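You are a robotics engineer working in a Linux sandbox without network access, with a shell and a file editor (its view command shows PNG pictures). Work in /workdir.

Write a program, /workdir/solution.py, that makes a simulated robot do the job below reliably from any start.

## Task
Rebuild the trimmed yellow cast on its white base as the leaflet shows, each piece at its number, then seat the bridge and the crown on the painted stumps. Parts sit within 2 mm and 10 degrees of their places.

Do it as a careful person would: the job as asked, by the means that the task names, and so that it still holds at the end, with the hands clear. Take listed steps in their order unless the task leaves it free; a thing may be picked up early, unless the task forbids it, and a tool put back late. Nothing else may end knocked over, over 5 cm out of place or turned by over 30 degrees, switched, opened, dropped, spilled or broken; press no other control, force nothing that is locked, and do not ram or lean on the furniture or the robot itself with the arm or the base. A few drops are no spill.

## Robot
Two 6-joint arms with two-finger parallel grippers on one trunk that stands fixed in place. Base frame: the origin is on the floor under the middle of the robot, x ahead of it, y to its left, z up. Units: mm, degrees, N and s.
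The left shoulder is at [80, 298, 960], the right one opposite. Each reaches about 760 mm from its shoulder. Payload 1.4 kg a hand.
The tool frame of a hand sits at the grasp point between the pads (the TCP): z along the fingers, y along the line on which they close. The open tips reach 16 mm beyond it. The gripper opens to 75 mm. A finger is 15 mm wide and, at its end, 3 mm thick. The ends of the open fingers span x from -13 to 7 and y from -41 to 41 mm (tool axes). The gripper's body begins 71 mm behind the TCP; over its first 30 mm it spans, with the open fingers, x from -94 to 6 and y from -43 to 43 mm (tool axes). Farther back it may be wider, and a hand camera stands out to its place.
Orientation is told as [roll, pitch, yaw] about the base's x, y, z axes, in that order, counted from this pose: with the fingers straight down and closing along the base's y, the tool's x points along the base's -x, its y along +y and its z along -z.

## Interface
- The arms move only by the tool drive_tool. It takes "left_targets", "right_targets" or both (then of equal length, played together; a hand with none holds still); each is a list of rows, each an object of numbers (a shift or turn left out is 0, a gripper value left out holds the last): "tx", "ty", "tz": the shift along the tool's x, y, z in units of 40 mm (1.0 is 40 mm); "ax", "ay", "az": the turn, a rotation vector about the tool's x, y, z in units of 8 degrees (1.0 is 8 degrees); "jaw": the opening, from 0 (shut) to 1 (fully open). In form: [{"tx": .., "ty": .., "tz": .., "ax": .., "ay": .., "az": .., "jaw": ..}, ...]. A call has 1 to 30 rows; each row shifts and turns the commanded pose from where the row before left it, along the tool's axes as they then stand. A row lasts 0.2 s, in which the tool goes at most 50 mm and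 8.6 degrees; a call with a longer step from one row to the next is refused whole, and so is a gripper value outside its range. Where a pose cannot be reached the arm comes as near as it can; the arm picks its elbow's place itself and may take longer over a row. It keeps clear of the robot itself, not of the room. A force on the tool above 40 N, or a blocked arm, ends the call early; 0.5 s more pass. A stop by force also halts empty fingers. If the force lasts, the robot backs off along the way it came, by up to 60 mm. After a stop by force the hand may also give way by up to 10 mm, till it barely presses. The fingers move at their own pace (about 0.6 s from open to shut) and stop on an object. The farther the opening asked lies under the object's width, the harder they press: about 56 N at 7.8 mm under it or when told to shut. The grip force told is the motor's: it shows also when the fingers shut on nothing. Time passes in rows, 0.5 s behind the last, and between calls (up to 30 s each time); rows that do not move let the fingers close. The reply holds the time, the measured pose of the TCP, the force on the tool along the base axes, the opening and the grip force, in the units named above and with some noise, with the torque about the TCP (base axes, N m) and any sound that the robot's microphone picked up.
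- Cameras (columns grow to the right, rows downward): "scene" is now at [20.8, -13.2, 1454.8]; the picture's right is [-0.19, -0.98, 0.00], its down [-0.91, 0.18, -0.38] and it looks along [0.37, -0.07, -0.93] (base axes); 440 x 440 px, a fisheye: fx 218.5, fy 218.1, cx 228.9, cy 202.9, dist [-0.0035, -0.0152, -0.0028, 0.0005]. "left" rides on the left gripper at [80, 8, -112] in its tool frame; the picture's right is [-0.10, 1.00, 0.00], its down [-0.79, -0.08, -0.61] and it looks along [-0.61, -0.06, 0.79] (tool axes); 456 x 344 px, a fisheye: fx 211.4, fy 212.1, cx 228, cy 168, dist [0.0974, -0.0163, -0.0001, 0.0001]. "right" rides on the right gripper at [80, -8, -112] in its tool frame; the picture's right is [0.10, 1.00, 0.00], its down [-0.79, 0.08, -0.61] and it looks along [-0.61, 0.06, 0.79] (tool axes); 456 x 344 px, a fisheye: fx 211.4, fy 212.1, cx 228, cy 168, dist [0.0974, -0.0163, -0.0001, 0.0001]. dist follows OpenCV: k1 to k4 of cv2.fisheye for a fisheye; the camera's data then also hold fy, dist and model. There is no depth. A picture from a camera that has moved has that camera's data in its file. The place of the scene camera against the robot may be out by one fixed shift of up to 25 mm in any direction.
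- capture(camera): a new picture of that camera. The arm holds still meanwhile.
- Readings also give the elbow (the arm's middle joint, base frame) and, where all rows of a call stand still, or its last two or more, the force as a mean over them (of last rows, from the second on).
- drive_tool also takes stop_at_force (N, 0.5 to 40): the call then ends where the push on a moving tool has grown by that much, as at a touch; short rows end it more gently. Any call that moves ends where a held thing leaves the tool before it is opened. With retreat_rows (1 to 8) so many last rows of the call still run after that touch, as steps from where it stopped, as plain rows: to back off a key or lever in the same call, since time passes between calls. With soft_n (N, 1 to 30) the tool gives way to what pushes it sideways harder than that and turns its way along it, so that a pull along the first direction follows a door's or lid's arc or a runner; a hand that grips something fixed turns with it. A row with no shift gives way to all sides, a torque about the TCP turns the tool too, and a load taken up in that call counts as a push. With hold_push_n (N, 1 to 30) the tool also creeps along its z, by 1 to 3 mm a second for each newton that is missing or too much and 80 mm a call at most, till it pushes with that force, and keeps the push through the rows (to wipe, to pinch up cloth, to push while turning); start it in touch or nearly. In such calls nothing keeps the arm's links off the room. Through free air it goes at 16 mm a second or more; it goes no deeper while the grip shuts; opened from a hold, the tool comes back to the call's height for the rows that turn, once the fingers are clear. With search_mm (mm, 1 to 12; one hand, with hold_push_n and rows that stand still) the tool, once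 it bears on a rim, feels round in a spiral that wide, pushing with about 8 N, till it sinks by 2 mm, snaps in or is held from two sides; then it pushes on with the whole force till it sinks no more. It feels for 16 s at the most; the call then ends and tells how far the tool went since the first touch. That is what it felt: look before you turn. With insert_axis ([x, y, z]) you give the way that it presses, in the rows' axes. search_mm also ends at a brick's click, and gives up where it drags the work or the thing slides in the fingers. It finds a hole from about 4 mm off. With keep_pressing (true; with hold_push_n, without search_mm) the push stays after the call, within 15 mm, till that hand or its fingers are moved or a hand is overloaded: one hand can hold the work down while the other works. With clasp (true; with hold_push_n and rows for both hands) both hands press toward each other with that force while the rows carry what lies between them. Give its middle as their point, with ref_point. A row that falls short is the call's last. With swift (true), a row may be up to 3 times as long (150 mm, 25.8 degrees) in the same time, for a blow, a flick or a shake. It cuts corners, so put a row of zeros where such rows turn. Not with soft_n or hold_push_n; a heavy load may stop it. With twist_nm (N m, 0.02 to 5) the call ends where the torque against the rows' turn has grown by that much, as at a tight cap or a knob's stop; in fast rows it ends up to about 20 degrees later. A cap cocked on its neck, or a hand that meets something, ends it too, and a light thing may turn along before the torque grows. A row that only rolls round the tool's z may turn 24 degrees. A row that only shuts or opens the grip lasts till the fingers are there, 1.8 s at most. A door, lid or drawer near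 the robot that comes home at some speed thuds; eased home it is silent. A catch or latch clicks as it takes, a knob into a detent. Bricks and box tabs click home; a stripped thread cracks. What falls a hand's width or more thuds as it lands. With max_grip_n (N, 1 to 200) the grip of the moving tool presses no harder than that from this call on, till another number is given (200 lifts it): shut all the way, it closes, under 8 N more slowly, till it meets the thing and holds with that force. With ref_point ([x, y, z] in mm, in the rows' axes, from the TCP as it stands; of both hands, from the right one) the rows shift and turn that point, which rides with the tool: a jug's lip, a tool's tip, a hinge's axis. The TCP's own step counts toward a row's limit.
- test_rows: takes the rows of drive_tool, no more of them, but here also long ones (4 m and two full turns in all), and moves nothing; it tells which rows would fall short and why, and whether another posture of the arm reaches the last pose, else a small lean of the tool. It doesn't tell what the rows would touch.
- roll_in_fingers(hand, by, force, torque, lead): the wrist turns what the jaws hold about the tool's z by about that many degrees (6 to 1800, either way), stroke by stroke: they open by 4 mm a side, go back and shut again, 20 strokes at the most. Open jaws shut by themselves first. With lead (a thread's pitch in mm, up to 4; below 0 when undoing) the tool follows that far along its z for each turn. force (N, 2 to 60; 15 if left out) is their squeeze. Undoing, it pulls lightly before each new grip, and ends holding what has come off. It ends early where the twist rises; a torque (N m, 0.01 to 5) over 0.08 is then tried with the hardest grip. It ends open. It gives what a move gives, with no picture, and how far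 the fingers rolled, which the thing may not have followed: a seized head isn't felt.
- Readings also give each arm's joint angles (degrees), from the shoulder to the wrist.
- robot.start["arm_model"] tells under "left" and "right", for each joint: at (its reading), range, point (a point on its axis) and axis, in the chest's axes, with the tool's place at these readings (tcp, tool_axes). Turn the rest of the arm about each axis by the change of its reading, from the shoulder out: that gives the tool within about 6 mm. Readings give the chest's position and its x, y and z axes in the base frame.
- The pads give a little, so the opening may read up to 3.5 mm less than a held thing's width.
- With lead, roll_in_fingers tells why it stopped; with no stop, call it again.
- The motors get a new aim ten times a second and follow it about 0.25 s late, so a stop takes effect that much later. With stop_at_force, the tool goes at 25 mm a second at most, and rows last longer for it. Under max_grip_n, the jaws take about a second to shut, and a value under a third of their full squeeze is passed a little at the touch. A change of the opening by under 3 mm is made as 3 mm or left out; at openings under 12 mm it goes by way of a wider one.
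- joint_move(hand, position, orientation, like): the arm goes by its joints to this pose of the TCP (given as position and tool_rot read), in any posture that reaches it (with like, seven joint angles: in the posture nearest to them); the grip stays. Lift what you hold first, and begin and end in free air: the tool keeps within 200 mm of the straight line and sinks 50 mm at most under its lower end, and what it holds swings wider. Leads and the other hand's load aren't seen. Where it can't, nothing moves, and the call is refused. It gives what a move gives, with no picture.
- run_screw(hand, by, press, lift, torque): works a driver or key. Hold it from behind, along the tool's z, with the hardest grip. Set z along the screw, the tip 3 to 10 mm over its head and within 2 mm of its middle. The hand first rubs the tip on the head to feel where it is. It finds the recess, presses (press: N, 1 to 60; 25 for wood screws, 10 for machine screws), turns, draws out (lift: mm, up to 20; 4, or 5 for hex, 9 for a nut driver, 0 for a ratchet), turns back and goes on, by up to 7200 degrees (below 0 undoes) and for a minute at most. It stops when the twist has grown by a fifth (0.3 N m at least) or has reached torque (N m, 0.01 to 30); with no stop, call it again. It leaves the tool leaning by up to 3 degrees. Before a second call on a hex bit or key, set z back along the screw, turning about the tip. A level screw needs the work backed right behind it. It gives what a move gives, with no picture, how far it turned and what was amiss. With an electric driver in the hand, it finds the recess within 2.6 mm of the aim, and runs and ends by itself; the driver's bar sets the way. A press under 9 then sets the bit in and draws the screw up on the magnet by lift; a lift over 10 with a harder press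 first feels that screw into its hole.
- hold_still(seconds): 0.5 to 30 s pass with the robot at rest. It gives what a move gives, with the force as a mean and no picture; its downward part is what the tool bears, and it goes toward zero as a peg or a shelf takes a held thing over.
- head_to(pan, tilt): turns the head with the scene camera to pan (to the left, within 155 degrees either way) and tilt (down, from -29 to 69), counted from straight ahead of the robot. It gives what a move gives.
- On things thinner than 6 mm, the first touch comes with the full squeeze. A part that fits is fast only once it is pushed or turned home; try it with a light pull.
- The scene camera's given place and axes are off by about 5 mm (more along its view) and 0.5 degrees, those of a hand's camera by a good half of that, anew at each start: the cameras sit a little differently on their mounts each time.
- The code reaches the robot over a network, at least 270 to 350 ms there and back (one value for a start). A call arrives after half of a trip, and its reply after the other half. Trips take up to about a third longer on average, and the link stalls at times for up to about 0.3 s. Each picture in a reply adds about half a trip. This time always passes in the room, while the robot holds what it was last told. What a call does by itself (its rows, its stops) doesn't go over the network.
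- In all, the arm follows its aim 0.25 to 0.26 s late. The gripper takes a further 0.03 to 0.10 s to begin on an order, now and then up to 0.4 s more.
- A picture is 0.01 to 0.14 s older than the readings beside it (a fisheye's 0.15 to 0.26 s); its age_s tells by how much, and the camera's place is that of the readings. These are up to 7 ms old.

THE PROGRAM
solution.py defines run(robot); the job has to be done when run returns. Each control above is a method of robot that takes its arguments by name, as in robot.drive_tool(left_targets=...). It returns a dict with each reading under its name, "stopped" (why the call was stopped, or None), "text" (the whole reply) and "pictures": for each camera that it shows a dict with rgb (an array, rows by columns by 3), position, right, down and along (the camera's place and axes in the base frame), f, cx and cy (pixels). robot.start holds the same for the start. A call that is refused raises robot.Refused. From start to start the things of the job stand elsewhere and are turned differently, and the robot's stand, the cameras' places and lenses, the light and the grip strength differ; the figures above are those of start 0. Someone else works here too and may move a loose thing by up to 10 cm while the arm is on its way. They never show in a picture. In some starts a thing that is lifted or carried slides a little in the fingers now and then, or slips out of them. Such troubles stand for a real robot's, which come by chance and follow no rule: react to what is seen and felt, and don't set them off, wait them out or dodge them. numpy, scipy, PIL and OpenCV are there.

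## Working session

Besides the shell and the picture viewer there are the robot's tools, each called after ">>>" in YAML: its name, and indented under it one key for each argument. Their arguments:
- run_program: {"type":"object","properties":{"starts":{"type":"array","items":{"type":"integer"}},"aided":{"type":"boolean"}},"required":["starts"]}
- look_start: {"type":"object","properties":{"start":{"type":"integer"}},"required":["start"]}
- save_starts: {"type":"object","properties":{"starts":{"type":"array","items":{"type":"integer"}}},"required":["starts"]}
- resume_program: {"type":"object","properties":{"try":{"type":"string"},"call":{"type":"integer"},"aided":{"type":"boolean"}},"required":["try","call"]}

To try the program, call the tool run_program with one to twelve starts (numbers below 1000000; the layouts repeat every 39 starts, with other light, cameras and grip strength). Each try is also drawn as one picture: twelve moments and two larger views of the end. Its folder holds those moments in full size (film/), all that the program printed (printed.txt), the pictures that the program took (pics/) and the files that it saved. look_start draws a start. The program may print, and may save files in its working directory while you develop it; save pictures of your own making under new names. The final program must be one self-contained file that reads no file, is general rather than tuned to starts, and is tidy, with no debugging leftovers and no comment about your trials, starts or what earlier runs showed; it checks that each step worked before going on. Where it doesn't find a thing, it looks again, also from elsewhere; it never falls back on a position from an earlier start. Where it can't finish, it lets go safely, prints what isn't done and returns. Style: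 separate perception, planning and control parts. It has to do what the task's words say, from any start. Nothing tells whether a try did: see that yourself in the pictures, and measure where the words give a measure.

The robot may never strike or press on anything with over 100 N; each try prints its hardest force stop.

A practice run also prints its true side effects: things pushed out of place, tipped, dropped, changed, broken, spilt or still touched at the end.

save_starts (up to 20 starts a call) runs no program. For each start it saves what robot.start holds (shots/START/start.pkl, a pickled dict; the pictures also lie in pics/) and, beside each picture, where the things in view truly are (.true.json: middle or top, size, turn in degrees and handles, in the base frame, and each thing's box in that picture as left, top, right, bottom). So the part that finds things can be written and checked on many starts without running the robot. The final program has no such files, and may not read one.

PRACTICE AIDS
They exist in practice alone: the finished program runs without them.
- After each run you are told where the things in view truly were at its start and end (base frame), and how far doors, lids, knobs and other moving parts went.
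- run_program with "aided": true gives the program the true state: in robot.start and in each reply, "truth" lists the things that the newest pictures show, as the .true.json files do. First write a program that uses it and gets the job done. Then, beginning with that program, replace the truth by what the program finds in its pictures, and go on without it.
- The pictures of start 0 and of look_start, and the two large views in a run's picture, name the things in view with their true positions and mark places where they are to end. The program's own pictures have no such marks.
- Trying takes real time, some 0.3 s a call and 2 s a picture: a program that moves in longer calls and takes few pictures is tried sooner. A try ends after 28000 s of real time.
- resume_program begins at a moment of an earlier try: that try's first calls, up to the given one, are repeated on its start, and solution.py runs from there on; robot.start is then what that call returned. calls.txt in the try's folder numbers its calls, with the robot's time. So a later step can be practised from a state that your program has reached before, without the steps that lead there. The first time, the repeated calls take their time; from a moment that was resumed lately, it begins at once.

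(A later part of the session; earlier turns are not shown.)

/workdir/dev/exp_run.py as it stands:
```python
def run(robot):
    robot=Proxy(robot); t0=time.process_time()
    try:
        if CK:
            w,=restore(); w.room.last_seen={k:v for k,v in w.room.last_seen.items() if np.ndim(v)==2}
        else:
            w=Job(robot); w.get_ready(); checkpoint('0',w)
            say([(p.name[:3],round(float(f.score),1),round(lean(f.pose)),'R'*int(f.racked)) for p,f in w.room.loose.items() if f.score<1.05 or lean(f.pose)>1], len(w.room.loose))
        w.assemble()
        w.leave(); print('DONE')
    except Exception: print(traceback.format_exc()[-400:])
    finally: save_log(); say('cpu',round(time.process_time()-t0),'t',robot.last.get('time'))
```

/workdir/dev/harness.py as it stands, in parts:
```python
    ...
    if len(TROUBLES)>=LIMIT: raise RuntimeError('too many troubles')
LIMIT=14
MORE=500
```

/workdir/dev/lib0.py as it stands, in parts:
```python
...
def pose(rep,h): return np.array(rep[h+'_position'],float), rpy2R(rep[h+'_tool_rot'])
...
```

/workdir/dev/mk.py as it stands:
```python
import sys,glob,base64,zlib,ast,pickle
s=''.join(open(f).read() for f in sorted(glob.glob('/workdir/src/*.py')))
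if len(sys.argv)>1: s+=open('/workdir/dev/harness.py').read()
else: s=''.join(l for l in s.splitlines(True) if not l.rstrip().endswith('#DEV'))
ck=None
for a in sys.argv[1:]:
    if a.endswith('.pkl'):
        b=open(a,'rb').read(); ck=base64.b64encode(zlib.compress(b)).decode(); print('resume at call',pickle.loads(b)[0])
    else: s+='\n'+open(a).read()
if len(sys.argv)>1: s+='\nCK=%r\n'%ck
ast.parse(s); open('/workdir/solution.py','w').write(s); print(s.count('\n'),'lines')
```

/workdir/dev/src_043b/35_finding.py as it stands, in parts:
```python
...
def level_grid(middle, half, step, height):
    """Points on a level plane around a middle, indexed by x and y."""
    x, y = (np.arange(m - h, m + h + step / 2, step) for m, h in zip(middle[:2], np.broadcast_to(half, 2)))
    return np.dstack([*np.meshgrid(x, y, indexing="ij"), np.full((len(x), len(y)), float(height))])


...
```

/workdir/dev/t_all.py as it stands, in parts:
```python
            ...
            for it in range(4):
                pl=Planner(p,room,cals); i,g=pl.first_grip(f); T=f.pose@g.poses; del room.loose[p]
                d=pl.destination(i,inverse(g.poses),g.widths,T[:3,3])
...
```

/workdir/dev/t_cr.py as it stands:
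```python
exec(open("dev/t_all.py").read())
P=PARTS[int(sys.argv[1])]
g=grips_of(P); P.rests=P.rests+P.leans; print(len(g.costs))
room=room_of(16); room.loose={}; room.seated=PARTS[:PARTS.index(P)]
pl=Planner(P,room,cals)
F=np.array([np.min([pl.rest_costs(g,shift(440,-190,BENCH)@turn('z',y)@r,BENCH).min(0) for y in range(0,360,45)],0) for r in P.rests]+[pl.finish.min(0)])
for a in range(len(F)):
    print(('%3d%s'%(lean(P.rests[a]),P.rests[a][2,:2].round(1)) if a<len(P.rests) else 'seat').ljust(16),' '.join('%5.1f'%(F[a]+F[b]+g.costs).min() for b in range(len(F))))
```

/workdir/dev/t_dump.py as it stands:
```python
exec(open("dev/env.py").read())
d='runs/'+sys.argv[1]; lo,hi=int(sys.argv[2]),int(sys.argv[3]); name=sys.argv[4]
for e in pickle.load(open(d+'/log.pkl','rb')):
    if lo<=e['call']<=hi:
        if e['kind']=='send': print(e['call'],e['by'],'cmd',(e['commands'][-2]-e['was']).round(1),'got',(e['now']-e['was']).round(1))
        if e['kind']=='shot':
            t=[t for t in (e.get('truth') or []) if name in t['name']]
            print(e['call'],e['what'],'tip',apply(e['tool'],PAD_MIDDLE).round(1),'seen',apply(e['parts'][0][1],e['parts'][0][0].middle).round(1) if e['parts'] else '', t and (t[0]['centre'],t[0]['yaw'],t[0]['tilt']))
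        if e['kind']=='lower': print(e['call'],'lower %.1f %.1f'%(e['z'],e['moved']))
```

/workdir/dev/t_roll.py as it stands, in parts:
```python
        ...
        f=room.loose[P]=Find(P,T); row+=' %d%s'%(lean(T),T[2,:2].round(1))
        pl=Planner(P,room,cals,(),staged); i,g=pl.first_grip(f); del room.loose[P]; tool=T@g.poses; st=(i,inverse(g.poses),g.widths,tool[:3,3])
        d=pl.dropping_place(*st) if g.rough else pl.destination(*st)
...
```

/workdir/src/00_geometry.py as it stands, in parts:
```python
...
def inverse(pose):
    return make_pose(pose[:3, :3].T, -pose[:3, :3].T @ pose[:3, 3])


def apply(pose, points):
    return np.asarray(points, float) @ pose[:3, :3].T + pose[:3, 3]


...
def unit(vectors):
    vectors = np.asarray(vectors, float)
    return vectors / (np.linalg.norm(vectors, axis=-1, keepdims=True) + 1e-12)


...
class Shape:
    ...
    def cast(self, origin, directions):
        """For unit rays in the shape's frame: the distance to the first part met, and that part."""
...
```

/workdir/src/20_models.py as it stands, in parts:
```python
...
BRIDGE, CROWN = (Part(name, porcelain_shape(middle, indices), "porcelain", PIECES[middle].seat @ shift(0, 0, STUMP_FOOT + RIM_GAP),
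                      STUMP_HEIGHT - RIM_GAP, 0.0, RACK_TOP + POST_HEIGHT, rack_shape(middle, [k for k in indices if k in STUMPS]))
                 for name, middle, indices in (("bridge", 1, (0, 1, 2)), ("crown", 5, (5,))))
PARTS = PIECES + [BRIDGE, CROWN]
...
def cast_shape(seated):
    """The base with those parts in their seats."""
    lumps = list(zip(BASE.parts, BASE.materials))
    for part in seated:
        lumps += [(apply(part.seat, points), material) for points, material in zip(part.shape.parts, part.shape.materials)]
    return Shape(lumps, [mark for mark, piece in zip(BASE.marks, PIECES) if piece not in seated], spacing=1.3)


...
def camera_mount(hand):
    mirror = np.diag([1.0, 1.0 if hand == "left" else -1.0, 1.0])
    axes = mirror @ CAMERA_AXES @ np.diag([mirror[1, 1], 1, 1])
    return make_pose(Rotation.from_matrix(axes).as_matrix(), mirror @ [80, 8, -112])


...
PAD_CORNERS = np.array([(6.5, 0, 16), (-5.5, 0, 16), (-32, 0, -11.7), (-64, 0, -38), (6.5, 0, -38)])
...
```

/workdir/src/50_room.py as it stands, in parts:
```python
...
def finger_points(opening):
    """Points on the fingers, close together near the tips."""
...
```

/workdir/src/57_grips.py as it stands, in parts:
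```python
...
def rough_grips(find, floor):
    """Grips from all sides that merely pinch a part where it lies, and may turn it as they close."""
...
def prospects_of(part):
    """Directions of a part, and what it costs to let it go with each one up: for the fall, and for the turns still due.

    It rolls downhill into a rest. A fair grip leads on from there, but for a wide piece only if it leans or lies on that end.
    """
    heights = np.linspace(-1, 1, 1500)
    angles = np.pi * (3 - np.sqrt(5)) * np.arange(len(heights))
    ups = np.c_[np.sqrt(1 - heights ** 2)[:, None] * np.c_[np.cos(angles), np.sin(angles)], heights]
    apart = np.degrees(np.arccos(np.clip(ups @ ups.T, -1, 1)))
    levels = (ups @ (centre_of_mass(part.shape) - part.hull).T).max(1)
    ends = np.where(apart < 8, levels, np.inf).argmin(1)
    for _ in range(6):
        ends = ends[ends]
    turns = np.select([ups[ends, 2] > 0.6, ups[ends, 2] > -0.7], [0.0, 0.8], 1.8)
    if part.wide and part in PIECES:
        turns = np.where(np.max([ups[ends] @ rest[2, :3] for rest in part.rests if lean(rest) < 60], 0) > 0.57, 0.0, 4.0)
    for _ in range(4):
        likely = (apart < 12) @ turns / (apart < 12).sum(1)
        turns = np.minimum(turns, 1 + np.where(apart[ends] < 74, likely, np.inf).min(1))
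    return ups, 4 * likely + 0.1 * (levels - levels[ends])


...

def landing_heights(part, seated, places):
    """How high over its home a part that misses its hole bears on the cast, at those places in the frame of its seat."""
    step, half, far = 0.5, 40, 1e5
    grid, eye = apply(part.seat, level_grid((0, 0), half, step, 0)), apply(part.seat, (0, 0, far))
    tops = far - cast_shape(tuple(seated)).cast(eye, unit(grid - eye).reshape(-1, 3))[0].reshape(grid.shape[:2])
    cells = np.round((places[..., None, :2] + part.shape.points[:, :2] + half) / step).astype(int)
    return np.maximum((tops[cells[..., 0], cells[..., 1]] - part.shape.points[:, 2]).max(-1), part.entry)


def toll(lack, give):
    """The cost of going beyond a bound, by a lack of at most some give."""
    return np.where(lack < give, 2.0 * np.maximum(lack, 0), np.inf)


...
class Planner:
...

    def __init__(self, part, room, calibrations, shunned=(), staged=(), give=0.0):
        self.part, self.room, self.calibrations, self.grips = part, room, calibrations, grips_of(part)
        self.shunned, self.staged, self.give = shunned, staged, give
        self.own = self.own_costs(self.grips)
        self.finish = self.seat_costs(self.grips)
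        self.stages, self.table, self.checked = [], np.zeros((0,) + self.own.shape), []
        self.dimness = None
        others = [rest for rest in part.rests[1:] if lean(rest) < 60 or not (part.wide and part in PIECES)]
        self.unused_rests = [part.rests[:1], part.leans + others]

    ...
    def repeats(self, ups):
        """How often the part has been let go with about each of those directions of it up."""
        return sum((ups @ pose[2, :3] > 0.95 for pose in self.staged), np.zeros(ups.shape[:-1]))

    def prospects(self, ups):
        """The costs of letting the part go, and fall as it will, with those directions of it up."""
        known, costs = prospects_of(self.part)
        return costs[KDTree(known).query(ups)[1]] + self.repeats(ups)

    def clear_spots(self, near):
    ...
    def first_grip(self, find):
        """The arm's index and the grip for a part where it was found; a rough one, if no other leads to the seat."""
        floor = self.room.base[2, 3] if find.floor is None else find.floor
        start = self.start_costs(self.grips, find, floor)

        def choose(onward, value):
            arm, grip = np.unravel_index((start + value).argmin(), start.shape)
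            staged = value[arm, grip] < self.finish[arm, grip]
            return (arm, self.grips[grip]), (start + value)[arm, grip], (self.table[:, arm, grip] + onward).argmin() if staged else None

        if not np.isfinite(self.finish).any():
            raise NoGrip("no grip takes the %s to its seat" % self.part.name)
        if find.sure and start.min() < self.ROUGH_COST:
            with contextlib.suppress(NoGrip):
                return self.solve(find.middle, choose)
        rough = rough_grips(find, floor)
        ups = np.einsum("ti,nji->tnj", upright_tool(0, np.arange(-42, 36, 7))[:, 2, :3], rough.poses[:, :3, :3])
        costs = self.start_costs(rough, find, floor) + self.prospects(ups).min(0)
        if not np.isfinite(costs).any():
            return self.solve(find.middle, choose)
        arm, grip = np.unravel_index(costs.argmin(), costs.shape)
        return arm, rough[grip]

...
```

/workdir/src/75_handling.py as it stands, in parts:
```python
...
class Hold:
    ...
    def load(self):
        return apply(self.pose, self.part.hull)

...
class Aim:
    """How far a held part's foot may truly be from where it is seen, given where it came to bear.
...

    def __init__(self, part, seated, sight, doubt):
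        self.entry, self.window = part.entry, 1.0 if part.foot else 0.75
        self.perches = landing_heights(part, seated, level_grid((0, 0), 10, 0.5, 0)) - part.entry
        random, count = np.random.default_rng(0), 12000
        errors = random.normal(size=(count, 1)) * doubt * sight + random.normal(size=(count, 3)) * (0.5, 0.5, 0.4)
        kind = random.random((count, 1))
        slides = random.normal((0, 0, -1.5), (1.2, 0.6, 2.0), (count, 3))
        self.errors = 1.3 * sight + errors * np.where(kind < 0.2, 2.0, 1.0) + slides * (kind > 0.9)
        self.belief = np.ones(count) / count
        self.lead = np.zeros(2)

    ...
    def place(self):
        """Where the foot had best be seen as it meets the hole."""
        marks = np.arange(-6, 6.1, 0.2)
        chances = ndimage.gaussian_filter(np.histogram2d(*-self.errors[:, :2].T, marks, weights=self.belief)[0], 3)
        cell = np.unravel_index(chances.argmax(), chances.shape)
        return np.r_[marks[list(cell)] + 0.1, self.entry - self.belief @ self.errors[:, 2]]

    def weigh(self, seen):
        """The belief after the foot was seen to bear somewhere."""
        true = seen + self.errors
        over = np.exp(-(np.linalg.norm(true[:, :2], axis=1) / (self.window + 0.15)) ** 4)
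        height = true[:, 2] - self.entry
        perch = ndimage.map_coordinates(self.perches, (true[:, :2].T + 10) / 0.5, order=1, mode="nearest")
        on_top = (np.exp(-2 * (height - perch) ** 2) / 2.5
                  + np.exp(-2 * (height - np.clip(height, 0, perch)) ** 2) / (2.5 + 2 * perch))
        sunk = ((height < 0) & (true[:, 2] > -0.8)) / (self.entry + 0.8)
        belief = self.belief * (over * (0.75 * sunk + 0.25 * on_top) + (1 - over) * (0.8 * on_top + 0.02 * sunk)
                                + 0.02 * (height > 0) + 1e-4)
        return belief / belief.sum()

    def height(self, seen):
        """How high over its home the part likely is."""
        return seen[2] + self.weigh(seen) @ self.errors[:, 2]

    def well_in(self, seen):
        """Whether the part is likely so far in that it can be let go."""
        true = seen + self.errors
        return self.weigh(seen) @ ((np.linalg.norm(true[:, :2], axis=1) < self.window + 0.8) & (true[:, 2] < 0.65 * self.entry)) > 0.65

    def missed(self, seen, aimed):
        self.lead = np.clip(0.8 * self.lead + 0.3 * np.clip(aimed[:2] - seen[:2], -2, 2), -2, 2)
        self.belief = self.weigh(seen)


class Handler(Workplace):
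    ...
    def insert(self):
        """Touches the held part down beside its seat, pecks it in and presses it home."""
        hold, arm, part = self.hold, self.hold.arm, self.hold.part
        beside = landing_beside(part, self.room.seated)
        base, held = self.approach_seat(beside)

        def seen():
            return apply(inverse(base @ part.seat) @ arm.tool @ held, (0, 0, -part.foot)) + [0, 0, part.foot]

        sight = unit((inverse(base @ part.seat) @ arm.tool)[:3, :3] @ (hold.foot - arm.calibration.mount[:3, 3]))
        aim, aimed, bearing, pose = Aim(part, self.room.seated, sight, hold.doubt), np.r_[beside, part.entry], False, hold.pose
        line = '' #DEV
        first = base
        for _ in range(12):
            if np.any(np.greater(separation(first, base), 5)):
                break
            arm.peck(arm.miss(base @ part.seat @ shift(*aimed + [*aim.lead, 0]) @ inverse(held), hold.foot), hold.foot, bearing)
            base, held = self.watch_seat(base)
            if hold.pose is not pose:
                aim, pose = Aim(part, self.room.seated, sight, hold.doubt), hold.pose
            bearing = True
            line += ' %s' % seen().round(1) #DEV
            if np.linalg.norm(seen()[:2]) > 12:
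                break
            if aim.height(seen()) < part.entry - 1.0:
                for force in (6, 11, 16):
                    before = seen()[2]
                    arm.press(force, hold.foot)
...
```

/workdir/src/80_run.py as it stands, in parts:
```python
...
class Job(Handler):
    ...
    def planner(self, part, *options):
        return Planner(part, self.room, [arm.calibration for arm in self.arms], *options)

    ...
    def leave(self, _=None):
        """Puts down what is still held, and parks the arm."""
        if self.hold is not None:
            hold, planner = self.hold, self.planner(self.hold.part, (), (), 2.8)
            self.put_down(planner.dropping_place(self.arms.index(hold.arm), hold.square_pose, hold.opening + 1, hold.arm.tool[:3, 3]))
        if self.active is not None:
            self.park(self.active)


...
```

```bash
cd /workdir && python - <<'E'
import sys; sys.path.insert(0,'dev'); from ed import *
cut('57_grips', "def landing_heights", "def toll(", '''def landing_heights(part, seated, points, places):
    """How high over its home a part bears on the cast beside its hole, at places in its seat's frame; points move with it."""
    step, half, far = 0.5, 40, 1e5
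    grid, eye = apply(part.seat, level_grid((0, 0), half, step, 0)), apply(part.seat, (0, 0, far))
    tops = far - cast_shape(tuple(seated)).cast(eye, unit(grid - eye).reshape(-1, 3))[0].reshape(grid.shape[:2])
    cells = np.clip(np.round((places[..., None, :2] + points[:, :2] + half) / step).astype(int), 0, len(tops) - 1)
    return np.maximum((tops[cells[..., 0], cells[..., 1]] - points[:, 2]).max(-1), part.entry)


''')
sub('75_handling', """    def __init__(self, part, seated, sight, doubt):
        self.entry, self.window = part.entry, 1.0 if part.foot else 0.75
        self.perches = landing_heights(part, seated, level_grid((0, 0), 10, 0.5, 0)) - part.entry
""", """    def __init__(self, hold, seated, sight):
        part = hold.part
        self.entry, self.window = part.entry, 1.0 if part.foot else 0.75
        points = np.vstack([part.shape.points, apply(inverse(hold.pose), finger_points(hold.opening + 1))])
        perches = landing_heights(part, seated, points, level_grid((0, 0), 10, 0.5, 0)) - part.entry
        self.perches = perches, ndimage.maximum_filter(perches, 3)
""", "(count, 1)) * doubt * sight", "(count, 1)) * hold.doubt * sight",
"""        perch = ndimage.map_coordinates(self.perches, (true[:, :2].T + 10) / 0.5, order=1, mode="nearest")
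        on_top = (np.exp(-2 * (height - perch) ** 2) / 2.5
                  + np.exp(-2 * (height - np.clip(height, 0, perch)) ** 2) / (2.5 + 2 * perch))
""", """        perch, most = (ndimage.map_coordinates(perches, (true[:, :2].T + 10) / 0.5, order=1, mode="nearest") for perches in self.perches)
        on_top = np.exp(-2 * (height - perch) ** 2) / 2.5 + np.exp(-2 * (height - np.clip(height, 0, most)) ** 2) / (2.5 + 2 * most)
""", "aim, aimed, bearing, pose = Aim(part, self.room.seated, sight, hold.doubt)", "aim, aimed, bearing, pose = Aim(hold, self.room.seated, sight)",
"aim, pose = Aim(part, self.room.seated, sight, hold.doubt), hold.pose", "aim, pose = Aim(hold, self.room.seated, sight), hold.pose")
E
cat > dev/t_aim.py <<'E'
exec(open("dev/env.py").read())
import types
e=[e for e in pickle.load(open('runs/044_start16/log.pkl','rb')) if e['kind']=='shot' and e['call']==839][0]
h=types.SimpleNamespace(part=CROWN,pose=e['held'],opening=8.7,doubt=1.2)
s=unit(inverse(e['held'])[:3,:3]@(e['held'][:3,3]-camera_mount('right')[:3,3])); print(s, inverse(e['held'])[:3,2], apply(inverse(e['held']),PAD_CORNERS)[:2])
a=Aim(h,PARTS[:8],s)
for j in (14,17,19,20,21,23,26): print('  ',' '.join('%4.1f'%v for v in a.perches[0][8:33:2,j]))
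for s in ([-0.2,-2.9,9.6],[0.1,0.2,8.6],[3.1,-0.4,9.7],[4.7,0,4.7],[3.6,.3,2.8],[1.6,-.4,2.1]):
    s=np.array(s); print(s,'h %.1f'%a.height(s),a.well_in(s),end=' ')
    if s[2]>5: a.missed(s,s)
    print(a.place.round(1))
E
python dev/t_aim.py | cut -c1-200
```

```text
[-0.71 -0.05 -0.7 ] [-0.25 -0.01 -0.97] [[ 4.27  0.12  0.49]
 [-7.34  0.42  3.53]]
    1.8  1.8  1.8  0.9  0.0  0.0  0.0  0.0  1.6  2.5  2.9  2.9  2.9
    1.8  1.8  1.8  1.0  0.0  0.0  0.0  0.0  1.2  2.1  2.9  2.9  2.9
    1.8  1.8  1.8  0.7  0.0  0.0  0.0  0.0  0.3  2.1  2.9  2.9  2.9
    1.8  1.8  1.8  0.7  0.0  0.0  0.0  0.0  0.0  2.0  2.9  2.9  2.9
    1.8  1.8  1.8  0.7  0.0  0.0  0.0  0.0  0.0  2.1  2.9  2.9  2.9
    1.8  1.8  1.8  0.7  0.0  0.0  0.0  0.0  0.0  2.1  2.9  2.9  2.9
    1.8  1.8  1.8  0.7  0.0  0.0  0.0  0.0  0.1  2.0  2.9  2.9  2.9
[-0.2 -2.9  9.6] h 7.1 False [1.1 0.1 6.9]
[0.1 0.2 8.6] h 5.0 False [3.1 0.1 8. ]
[ 3.1 -0.4  9.7] h 5.3 False [1.7 0.3 8.8]
[4.7 0.  4.7] h 1.1 False [1.7 0.3 8.8]
[3.6 0.3 2.8] h -0.2 True [1.7 0.3 8.8]
[ 1.6 -0.4  2.1] h 0.6 True [1.7 0.3 8.8]
```

```bash
cd /workdir && sed -i 's/ndimage.maximum_filter(perches, 3)/ndimage.maximum_filter(perches, 5)/' src/75_handling.py && python dev/t_aim.py | tail -6 | cut -c1-200; python dev/mk.py dev/exp_run.py runs/043_start2/ck_3.pkl
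```

```text
[-0.2 -2.9  9.6] h 7.1 False [1.1 0.1 6.9]
[0.1 0.2 8.6] h 5.0 False [3.1 0.1 8. ]
[ 3.1 -0.4  9.7] h 5.4 False [1.7 0.1 8.7]
[4.7 0.  4.7] h 1.1 False [1.7 0.1 8.7]
[3.6 0.3 2.8] h -0.2 True [1.7 0.1 8.7]
[ 1.6 -0.4  2.1] h 0.4 True [1.7 0.1 8.7]
resume at call 238
3134 lines
```

>>> resume_program:
  try: "043_start2"
  call: 238
  aided: true

```text
start 2: the program ran to its end; ended at 1761 s after 501 calls; force stops 0; side effects: dc piece7 is still touched; picture: runs/045_start2/film.png
truly, at the start (base frame, mm): white cast base middle [425.0, 16.0, 767.0], turned -45.0 degrees; red die middle [483.0, 77.0, 754.0], turned -148.0 degrees; gap piece middle [260.0, -79.0, 751.0], turned 46.0 degrees; blue die middle [473.0, -78.0, 754.0], turned -23.0 degrees; short front piece middle [359.0, -52.0, 755.0], turned 0.0 degrees; long front piece middle [394.0, -220.0, 755.0], turned -76.0 degrees; green die middle [270.0, 69.0, 754.0], turned -50.0 degrees; molar piece middle [334.0, -16.0, 745.0], turned -46.0 degrees; porcelain bridge middle [375.0, 94.0, 766.0], turned -45.0 degrees; wooden die rack middle [322.0, 39.0, 753.0], turned -45.0 degrees; wooden die rack middle [491.0, -131.0, 753.0], turned -45.0 degrees; bur stand middle [568.0, -235.0, 751.0], turned -45.0 degrees; black sanding drum middle [634.0, -131.0, 767.0], turned -45.0 degrees; cast leaflet middle [649.0, 126.0, 873.0], turned -50.0 degrees; blue drying rack middle [653.0, -151.0, 749.0], turned -45.0 degrees
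truly, at the end (base frame, mm): white cast base middle [425.0, 16.0, 767.0], turned -45.0 degrees; red die middle [416.0, 44.0, 798.0], turned -130.0 degrees; gap piece middle [410.0, 35.0, 795.0], turned -121.0 degrees; blue die middle [406.0, 27.0, 798.0], turned -111.0 degrees; short front piece middle [404.0, 11.0, 799.0], turned -80.0 degrees; long front piece middle [424.0, -4.0, 799.0], turned 1.0 degrees; green die middle [444.0, 1.0, 798.0], turned 30.0 degrees; molar piece middle [345.0, -39.0, 779.0], turned 39.0 degrees; porcelain bridge middle [375.0, 94.0, 766.0], turned -45.0 degrees; porcelain crown middle [518.0, -104.0, 766.0], turned -45.0 degrees; wooden die rack middle [322.0, 39.0, 753.0], turned -45.0 degrees; wooden die rack middle [491.0, -131.0, 753.0], turned -45.0 degrees; blue polishing lens middle [615.0, -112.0, 764.0], turned -45.0 degrees; bur stand middle [568.0, -235.0, 751.0], turned -45.0 degrees; black sanding drum middle [634.0, -131.0, 767.0], turned -45.0 degrees; green polishing cone middle [653.0, -150.0, 770.0], turned -45.0 degrees
Trouble: the short front piece has been moved
Trouble: the long front piece is not where it was
self.send(commands + commands[-1:] + [end] * rest)
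    ~~~~~~~~~^^^^^^^^^^^^^^^^^^^^^^^^^^^^^^^^^^^^^^^^^
  File "solution.py", line 2112, in send
    reply = self.robot.drive_tool(**{self.hand + "_targets": rows}, **options)
  File "solution.py", line 3095, in call
    if self.n>self.cap: raise RuntimeError('call cap')
                        ^^^^^^^^^^^^^^^^^^^^^^^^^^^^^^
RuntimeError: call cap
```

```bash
cd /workdir; python dev/t_tr.py 045_start2 238 800 short | cut -c1-170 | head -70
```

```text
242     true [288 -80 749] t116 y155 | sight [292 -72 743] l119 1.31
242 TROUBLE the short front piece has been moved
248     true [288 -80 749] t116 y155 | sight [289 -77 752] l119 1.27
263 pick short front piece left R tilt 22 off 5.8 tries 1 [-1.3 -0.4 0.7] w 31.7 29.4 28.7 F 25.3 sc 1.31 sank [-0.6 0.7 0.1]
273 put 176 [-0.1 -0.] 1 [1.6 -1.7 4.9 -0.1 -0.1 0.3] -0.3
294     exam l90 [0.1 1. ] 1.43
297     true [ 336 -111  748] t90 y-151 | sight [ 338 -109  749] l90 1.27
308 pick short front piece right R tilt -41 off 2.3 tries 1 [-0.3 1.2 0.4] w 31.3 30.7 30.4 F 24.3 sc 1.26 sank [0.2 0.1 0.2]
319 put 85 [1. 0.1] 2 [3.5 5.2 3.1 0.1 0.1 0.2] -0.3
339     exam l90 [ 0. -1.] 1.36
343     true [ 359 -113  748] t90 y119 | sight [ 359 -113  750] l89 1.22
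358 pick short front piece right tilt -45 off 2.2 tries 3 [-0.1 0.5 0.7] w 29.7 30.0 29.7 F 26.4 sc 1.39 sank [-0.1 0. -0.4]
364     true [ 327 -100  784] t4 y1 | held [325 -97 782] l4 1.25
370 put 2 [0. -0.] 2 [8.5 1.5 -1.4 0.1 -0.2 -0.1] -0.9
376     true [336 -98 755] t0 y2 | sight [336 -95 753] l0 1.20
380     true [336 -98 755] t0 y2 | sight [335 -98 758] l1 1.20
393 pick short front piece left tilt 0 off 3.5 tries 2 [0.8 -0.7 -0.8] w 15.3 15.2 14.9 F 23.8 sc 1.33 sank [-0. 0. 0.1]
411 in [4. -3.5 11.5] [-1.2 -0.6 5.8] P[-0.6 -0.2 1.6] P[-0.6 -0.2 1.6] aim [-0.9 0.1 11.4] h 0.1 [0.5 0.7 -0.5]
418 CK 4
418 check [0.2 0.2 -0.1 0.] 1.15
422     true [404  11 799] t0 y-80
422 TROUBLE the long front piece is not where it was
442     true [404  11 799] t0 y-80
455 pick long front piece right R tilt 8 off -0.5 tries 2 [0.2 -0.9 -0.4] w 39.1 38.3 38.0 F 25.9 sc 1.40 sank [0.1 0.1 0.2]
466 put 43 [-0.2 -0.6] 2 [-3.6 -2.3 0. -0.1 0.3 -0.] 0.6
490     true [404  11 799] t0 y-80
501 pick long front piece right R tilt 15 off -0.3 tries 1 [0.1 1. 0.7] w 39.1 38.3 37.6 F 26.4 sc 1.28 sank [0.3 0.1 0.1]
511 put 37 [0.2 -0.6] 1 [-1.2 0.4 1.4 0.1 -0.2 0.] 0.1
535     true [404  11 799] t0 y-80
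544 pick long front piece right R tilt 29 off 2.8 tries 0 [0.4 -0.3 -0.8] w 31.0 30.7 30.4 F 25.0 sc 1.39 sank [0.2 0.2 0.1]
554 put 85 [-1. -0.3] 1 [-3.6 -2.1 0.2 -0.1 0. 0.1] -0.1
578     true [404  11 799] t0 y-80
589 pick long front piece right tilt 33 off 4.9 tries 1 [0.5 0.8 0.2] w 14.0 15.8 14.9 F 26.0 sc 1.19 sank [-0.9 -0.1 1.2]
599 put 2 [0. -0.] 1 [0.5 0.4 3.9 0.2 -0.3 0.] -0.4
605     true [404  11 799] t0 y-80
609     true [404  11 799] t0 y-80
617 pick long front piece left tilt 0 off None tries 1 [0.5 -0.6 -0.8] w 15.5 14.9 14.5 F 24.0 sc 1.29 sank [1.1 -1.2 -0.2]
635 in [3.4 -5. 10.8] [0. 0.1 5.3] P[0. -0. 0.7] P[0.1 -0.1 0.4] aim [-0.5 0.1 10.7] h -0.2 [0.3 0.9 0.4]
643 CK 5
643 check [-0.1 1.1 0.9 0.8] 1.49
647     true [404  11 799] t0 y-80
658 pick green die left tilt 0 off 1.8 tries 1 [0.1 -0.7 1.2] w 14.0 13.5 13.2 F 23.0 sc 1.23 sank [0.4 -0.5 0.4]
678 in [2.9 -4. 11.4] [-1.5 -0.4 6.4] P[-1.7 -0.6 2.2] P[-1.9 -0.9 1.8] aim [-0.7 0.1 11.3] h 0.2 [-1. 3.3 -2.4]
686 CK 6
686 check [-0.2 0.1 -0.6 -0.6] 1.38
690     true [404  11 799] t0 y-80
701 pick molar piece left tilt -15 off 3.0 tries 1 [-0.7 0.1 0.5] w 14.0 13.5 12.9 F 23.7 sc 1.33 sank [0.8 -1.1 -0.1]
712 put 90 [-1. -0.] 2 [0.6 -0.1 4.2 0.1 0. 0.1] -0.4
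718     true [404  11 799] t0 y-80
722     true [404  11 799] t0 y-80
733 pick molar piece right tilt 37 off 1.3 tries 1 [-0.3 0.3 -0.1] w 14.0 13.5 12.9 F 22.1 sc 1.07 sank [-0. -0. -0.2]
739 cpu 100 t None
```

```bash
cd /workdir; python dev/t_tr.py 045_start2 418 620 long | cut -c1-150 | head -40; python dev/mk.py dev/exp_run.py runs/043_start5/ck_8.pkl
```

```text
418     true [ 417 -226  749] t90 y-55
418 CK 4
418 check [0.2 0.2 -0.1 0.] 1.15
422     true [ 417 -226  749] t90 y-55 | sight [ 415 -221  754] l0 0.79
422 TROUBLE the long front piece is not where it was
439     exam l90 [-0. -1.] 1.36
442     true [ 417 -226  749] t90 y-55 | sight [ 416 -224  746] l90 1.33
455 pick long front piece right R tilt 8 off -0.5 tries 2 [0.2 -0.9 -0.4] w 39.1 38.3 38.0 F 25.9 sc 1.40 sank [0.1 0.1 0.2]
466 put 43 [-0.2 -0.6] 2 [-3.6 -2.3 0. -0.1 0.3 -0.] 0.6
487     exam l90 [-0. -1.] 1.36
490     true [ 369 -138  749] t90 y-82 | sight [ 369 -138  746] l90 1.18
501 pick long front piece right R tilt 15 off -0.3 tries 1 [0.1 1. 0.7] w 39.1 38.3 37.6 F 26.4 sc 1.28 sank [0.3 0.1 0.1]
511 put 37 [0.2 -0.6] 1 [-1.2 0.4 1.4 0.1 -0.2 0.] 0.1
532     exam l90 [-0. -1.] 1.41
535     true [ 373 -132  749] t90 y-54 | sight [ 374 -132  748] l89 1.38
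544 pick long front piece right R tilt 29 off 2.8 tries 0 [0.4 -0.3 -0.8] w 31.0 30.7 30.4 F 25.0 sc 1.39 sank [0.2 0.2 0.1]
554 put 85 [-1. -0.3] 1 [-3.6 -2.1 0.2 -0.1 0. 0.1] -0.1
575     exam l90 [-0.9 -0.4] 1.38
578     true [ 360 -138  755] t90 y-160 | sight [ 358 -137  751] l89 1.10
589 pick long front piece right tilt 33 off 4.9 tries 1 [0.5 0.8 0.2] w 14.0 15.8 14.9 F 26.0 sc 1.19 sank [-0.9 -0.1 1.2]
595     true [393 -86 779] t1 y49 | held [392 -87 781] l1 1.03
599 put 2 [0. -0.] 1 [0.5 0.4 3.9 0.2 -0.3 0.] -0.4
605     true [397 -88 755] t0 y51 | sight [398 -85 757] l0 1.19
609     true [397 -88 755] t0 y51 | sight [398 -87 758] l0 1.29
617 pick long front piece left tilt 0 off None tries 1 [0.5 -0.6 -0.8] w 15.5 14.9 14.5 F 24.0 sc 1.29 sank [1.1 -1.2 -0.2]
resume at call 707
3134 lines
```

```bash
cd /workdir && python - <<'E'
import sys; sys.path.insert(0,'dev'); from ed import *
sub('57_grips', '''"""Directions of a part, and what it costs to let it go with each one up: for the fall, and for the turns still due.
''', '''"""Directions of a part, the one that ends up on top if it is let go with each one up, and the cost of that.
''', "    return ups, 4 * likely + 0.1 * (levels - levels[ends])", "    return KDTree(ups), ups[ends], 4 * likely + 0.1 * (levels - levels[ends])",
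'''        known, costs = prospects_of(self.part)
        return costs[KDTree(known).query(ups)[1]] + self.repeats(ups)
''', '''        known, ends, costs = prospects_of(self.part)
        nearest = known.query(ups)[1]
        again = sum(ends[nearest] @ ends[known.query(pose[2, :3])[1]] > 0.95 for pose in self.staged)
        return costs[nearest] + self.repeats(ups) + 2.5 * again
''', '''        rough = rough_grips(find, floor)
''', '''        rough = rough_grips(find, floor)
        self.staged.append(find.pose)
''', "shunned=(), staged=(), give=0.0):", "shunned, staged, give):")
sub('80_run', "self.planner(self.hold.part, (), (), 2.8)", "self.planner(self.hold.part, [], [], 2.8)")
E
sed -i 's/Planner(p,room,cals)/Planner(p,room,cals,[],[],0)/' dev/t_all.py; sed -i 's/Planner(P,room,cals)/Planner(P,room,cals,[],[],0)/' dev/t_cr.py; sed -i 's/Planner(P,room,cals,(),staged)/Planner(P,room,cals,[],staged,0)/' dev/t_roll.py
(timeout 300 python dev/t_roll.py 3 "range(1,8)" > /tmp/r3.txt 2>&1 &) ; timeout 300 python dev/t_roll.py 4 "[1,2,4,6,7]" 2>&1 | cut -c1-330; sleep 20; cut -c1-330 /tmp/r3.txt;  python dev/mk.py dev/exp_run.py runs/043_start5/ck_8.pkl
```

```text
 114[-0.  -0.9] -R(w38 c1.6 t-34)->45 90[-0. -1.] -R(w31 c2.2 t28)->85 90[-0.9 -0.4] -(w18 c3.3 t0)->38 38[-0.6 -0.3] -(w15 c0.4 t36)-> seat 20s
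 171[-0.1 -0.1] -R(w20 c2.3 t35)->89 90[-0.9 -0.4] -(w14 c3.2 t33)->0 0[0. 0.] -(w16 c0.5 t7)-> seat 10s
 113[0.  0.9] -R(w39 c2.2 t15)->165 171[-0.1 -0.1] -R(w24 c3.3 t35)->94 90[-0.9 -0.4] -(w18 c3.3 t0)->38 38[-0.6 -0.3] -(w15 c0.4 t36)-> seat 10s
 90[0. 1.] -R(w34 c2.8 t36)->69 90[-0.9 -0.4] -(w18 c3.3 t0)->38 38[-0.6 -0.3] -(w15 c0.4 t36)-> seat 6s
 90[-0. -1.] -(w38 c1.7 t-44)->0 0[0. 0.] -(w16 c0.5 t7)-> seat 8s
 89[ 0.9 -0.4] -(w15 c2.7 t0)->48 48[ 0.7 -0.3] -(w16 c0.7 t25)-> seat 16s
 89[-0.8 -0.6] -R(w33 c1.8 t-13)->93 90[ 0. -1.] -(w30 c3.3 t37)->0 0[0. 0.] -(w15 c0.2 t0)-> seat 13s
 112[ 0.  -0.9] -R(w30 c2.3 t-27)->92 89[ 0.9 -0.4] -(w15 c2.7 t0)->48 48[ 0.7 -0.3] -(w16 c0.7 t25)-> seat 8s
 175[0.1 0.1] -R(w20 c2.8 t-26)->115 89[ 0.9 -0.4] -(w16 c3.0 t-13)->48 48[ 0.7 -0.3] -(w16 c0.7 t25)-> seat 6s
 119[-0.1  0.9] -R(w32 c1.8 t-20)->171 175[0.1 0.1] -R(w19 c3.2 t-20)->120 89[ 0.9 -0.4] -(w16 c3.0 t-13)->48 48[ 0.7 -0.3] -(w16 c0.7 t25)-> seat 8s
 90[0.1 1. ] -R(w32 c2.1 t-41)->156 175[0.1 0.1] -R(w18 c2.4 t14)->119 89[ 0.9 -0.4] -(w16 c3.0 t0)->48 48[ 0.7 -0.3] -(w15 c0.6 t18)-> seat 8s
 90[ 0. -1.] -(w30 c1.5 t-44)->0 0[0. 0.] -(w15 c0.2 t0)-> seat 8s
resume at call 707
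3137 lines
```

>>> resume_program:
  try: "043_start5"
  call: 707
  aided: true

```text
start 5: the program ran to its end; ended at 1744 s after 94 calls; force stops 0; side effects: none; picture: runs/046_start5/film.png
truly, at the start (base frame, mm): white cast base middle [467.0, 113.0, 767.0], turned -132.0 degrees; red die middle [252.0, 52.0, 754.0], turned -119.0 degrees; gap piece middle [420.0, 264.0, 751.0], turned 113.0 degrees; blue die middle [467.0, 228.0, 754.0], turned 32.0 degrees; short front piece middle [358.0, 145.0, 760.0], turned -45.0 degrees; long front piece middle [535.0, -156.0, 755.0], turned 154.0 degrees; green die middle [378.0, 60.0, 754.0], turned 174.0 degrees; molar piece middle [447.0, 14.0, 745.0], turned 144.0 degrees; porcelain bridge middle [410.0, 200.0, 766.0], turned -45.0 degrees; wooden die rack middle [357.0, 145.0, 753.0], turned -45.0 degrees; cast leaflet middle [707.0, 167.0, 873.0], turned -44.0 degrees
truly, at the end (base frame, mm): white cast base middle [467.0, 113.0, 767.0], turned -132.0 degrees; red die middle [494.0, 124.0, 798.0], turned 143.0 degrees; gap piece middle [485.0, 129.0, 795.0], turned 148.0 degrees; blue die middle [477.0, 133.0, 798.0], turned 161.0 degrees; short front piece middle [461.0, 134.0, 799.0], turned -168.0 degrees; long front piece middle [447.0, 114.0, 799.0], turned -86.0 degrees; green die middle [453.0, 93.0, 798.0], turned -56.0 degrees; molar piece middle [460.0, 85.0, 799.0], turned -49.0 degrees; porcelain bridge middle [486.0, 128.0, 812.0], turned 151.0 degrees; porcelain crown middle [453.0, 94.0, 812.0], turned -56.0 degrees
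Trouble: the fingers do not get to the crown
DONE
```

```bash
cd /workdir; python dev/t_tr.py 046_start5 700 820 crown | cut -c1-170 | head -30; python dev/mk.py dev/exp_run.py runs/043_start10/ck_8.pkl
```

```text
710     true [554   2 766] t0 y-45 | sight [553   2 767] l0 1.02
733 TROUBLE the fingers do not get to the crown
738     true [554   2 766] t0 y-45 | sight [551   1 770] l0 1.02
765 pick crown left tilt -22 off -0.7 tries 8 [0.1 0.3 -1.7] w 10.3 9.4 9.0 F 20.6 sc 1.15 sank [0.5 -0.3 1.]
787 in [1.2 -2. 7.8] [-2.2 -1. 4.7] [-2.8 -0.7 5.5] [-2.7 -0.7 1.7] P[-2.6 -0.6 1.7] P[-2.5 -0.7 1.4] aim [-1.5 0.1 5.2] h 0.4 [0.5 1.
794 CK 9
794 check [0.3 1.1 -0. -0.1] 1.27
801 cpu 16 t 1743.7
resume at call 565
3137 lines
```

>>> resume_program:
  try: "043_start10"
  call: 565
  aided: true

```text
start 10: the program ran to its end; ended at 1595 s after 124 calls; force stops 0; side effects: none; picture: runs/047_start10/film.png
truly, at the start (base frame, mm): white cast base middle [457.0, 36.0, 767.0], turned 45.0 degrees; red die middle [331.0, 116.0, 754.0], turned -28.0 degrees; gap piece middle [233.0, 31.0, 751.0], turned -70.0 degrees; blue die middle [472.0, -64.0, 754.0], turned 91.0 degrees; short front piece middle [363.0, -28.0, 755.0], turned -152.0 degrees; long front piece middle [386.0, -84.0, 755.0], turned 89.0 degrees; green die middle [392.0, -164.0, 754.0], turned 32.0 degrees; molar piece middle [565.0, -155.0, 745.0], turned 23.0 degrees; porcelain bridge middle [382.0, 90.0, 766.0], turned -46.0 degrees; wooden die rack middle [328.0, 36.0, 753.0], turned -46.0 degrees; wooden die rack middle [491.0, -131.0, 753.0], turned -45.0 degrees; bur stand middle [568.0, -236.0, 751.0], turned -45.0 degrees; black sanding drum middle [634.0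, -131.0, 767.0], turned -45.0 degrees; cast leaflet middle [653.0, 121.0, 873.0], turned -40.0 degrees; blue drying rack middle [653.0, -151.0, 749.0], turned -45.0 degrees; white felt wheel middle [672.0, -170.0, 763.0], turned -45.0 degrees
truly, at the end (base frame, mm): white cast base middle [457.0, 36.0, 767.0], turned 45.0 degrees; red die middle [429.0, 27.0, 798.0], turned -40.0 degrees; gap piece middle [438.0, 20.0, 795.0], turned -32.0 degrees; blue die middle [446.0, 16.0, 798.0], turned -22.0 degrees; short front piece middle [463.0, 15.0, 799.0], turned 10.0 degrees; long front piece middle [477.0, 34.0, 799.0], turned 90.0 degrees; green die middle [472.0, 55.0, 798.0], turned 121.0 degrees; molar piece middle [466.0, 63.0, 799.0], turned 130.0 degrees; porcelain bridge middle [437.0, 22.0, 812.0], turned -32.0 degrees; porcelain crown middle [471.0, 55.0, 812.0], turned 119.0 degrees
Trouble: the crown is not where it was
DONE
```

```bash
cd /workdir; python dev/t_tr.py 047_start10 560 720 crown | cut -c1-170 | head -30; python dev/t_dump.py 046_start5 710 734 crown | cut -c1-170 | head -40
```

```text
568     true [ 518 -104  766] t0 y-45 | sight [ 519 -103  765] l0 1.08
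583 pick crown right tilt 0 off 0.5 tries 3 [1. -0.1 1.2] w 10.1 9.5 9.0 F 24.1 sc 1.09 sank [1. 0.3 1.1]
595 put 0 [0. 0.] 2 [-0.9 -1.4 1.8 -0.1 0. -0.3] 0.3
601     true [405 -82 744] t0 y139 | sight [405 -81 740] l0 1.16
605     true [405 -82 744] t0 y139 | sight [407 -85 739] l0 1.12
612 TROUBLE the crown is not where it was
631     exam l0 [0. 0.] 1.13
634     exam l0 [0. 0.] 1.25
636     exam l0 [0. 0.] 1.13
640     true [405 -82 744] t0 y139 | sight [404 -79 747] l0 1.24
655 pick crown left tilt -15 off 2.5 tries 2 [-0.4 -1.5 0.6] w 10.3 9.5 8.9 F 31.0 sc 1.17 sank [-0. -0.4 -0.]
673 in [-1.1 -3.7 9.4] [3.5 0.4 2.9] P[2.7 0.6 2.9] P[3.1 0.6 2.4] aim [2.5 -0.1 6.9] h 0.4 [-0.7 -2.3 -2.4]
680 CK 9
680 check [0. 0.1 -0.1 0.1] 1.32
689 cpu 26 t 1595.1
710 sight tip [554.7   0.6 796. ] seen [553.9   2.1 767.5] ([554.0, 2.0, 766.0], -45.0, 0)
711 glide cmd [-0.1  0.7  3.4 -3.5 -0.  -0.1] got [ 0.   0.3  2.8 -2.9  0.1 -0. ]
712 sight tip [553.6   1.6 781.1] seen [553.4   2.9 767.7] ([554.0, 2.0, 766.0], -45.0, 0)
713 glide cmd [-0.2  1.9  3.  -4.3 -0.  -0.1] got [-0.1  1.1  1.9 -3.  -0.1 -0.1]
714 glide cmd [-0.1  0.8  1.3 -1.4 -0.  -0.1] got [-0.1 -0.1  0.3 -0.7 -0.1 -0. ]
714 lower 2.0 -0.2
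715 sight tip [555.4  -0.  763. ] seen [551.9   4.  768.8] ([554.0, 2.0, 766.0], -45.0, 0)
716 glide cmd [-0.4 -3.1  3.2 -0.9 -0.1 -0.3] got [-0.2 -2.   2.5 -0.1  0.  -0.2]
717 sight tip [551.6   2.3 769.6] seen [552.3   1.7 768. ] ([554.0, 2.0, 766.0], -45.0, 0)
718 nudge cmd [ 0.  -0.1 -0.1 -1.   0.   0.9] got [ 0.1 -0.2 -0.  -0.5 -0.1  0.5]
719 sight tip [553.6   0.4 772.4] seen [551.6   1.9 767.8] ([554.0, 2.0, 766.0], -45.0, 0)
720 nudge cmd [ 0.  -0.1  0.9  0.   0.  -0.6] got [ 0.   0.  -0.6  0.8 -0.  -0.3]
721 sight tip [554.2   0.1 775.4] seen [552.7   1.4 768.5] ([554.0, 2.0, 766.0], -45.0, 0)
722 nudge cmd [ 0.  -0.1  1.5 -1.4  0.  -0.6] got [ 0.   0.   0.1 -0.5  0.  -0.2]
723 sight tip [555.1  -0.3 774.1] seen [551.7   1.9 768.5] ([554.0, 2.0, 766.0], -45.0, 0)
724 nudge cmd [ 0.  -0.1  1.1  0.   0.   0. ] got [ 0.1 -0.1 -0.   0.3 -0.  -0.1]
725 sight tip [554.8  -0.1 775.6] seen [552.1   1.6 768. ] ([554.0, 2.0, 766.0], -45.0, 0)
726 nudge cmd [-0.  -0.1  1.6 -1.2  0.   0.5] got [ 0.  -0.1  0.7 -0.8  0.1  0.3]
727 sight tip [555.1  -0.5 773.2] seen [552.3   1.4 767.9] ([554.0, 2.0, 766.0], -45.0, 0)
728 nudge cmd [ 0.  -0.1  1.1  0.   0.   0. ] got [-0.1 -0.2 -0.2  0.5 -0.   0. ]
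729 sight tip [554.8  -0.3 775.8] seen [551.5   2.2 768.6] ([554.0, 2.0, 766.0], -45.0, 0)
730 nudge cmd [ 0.  -0.1  1.5 -0.9  0.   0. ] got [ 0.  -0.   1.6 -0.9  0.1 -0. ]
731 sight tip [551.7   1.6 768.5] seen [551.9   1.9 768.3] ([554.0, 2.0, 766.0], -45.0, 0)
732 nudge cmd [ 0.  -0.1 -1.2  0.9  0.  -0.7] got [ 0.  -0.1 -1.   0.6  0.  -0.3]
733 sight tip [554.    0.4 774.4] seen [551.7   2.  768.5] ([554.0, 2.0, 766.0], -45.0, 0)
```

```bash
cd /workdir && sed -i 's/^LIMIT=14/LIMIT=18/' dev/harness.py && python dev/mk.py dev/exp_run.py && rm -rf dev/src_048 && cp -r src dev/src_048 && timeout 200 python dev/t_all.py "[3,16]" | cut -c1-200
```

```text
3137 lines
[1919, 2024, 1909, 3427, 1976, 1937, 1859, 4212, 2962] 39
3 red:22/0.2/8 gap:S-22/1.2/2 blu:S14/1.2/2 sho:-22/0.9/6 lon:S-22/1.4/5 gre:S-29/1.1/2 mol: bri:-29/0.1/2 cro:
16 red: gap:-7/0.7/2 blu:S-14/0.9/1 sho:0/0.2/3 lon:-7/1.3/2 gre:-7/1.1/2 mol:S0/0.7/2 bri:-7/-0.0/2 cro:
```

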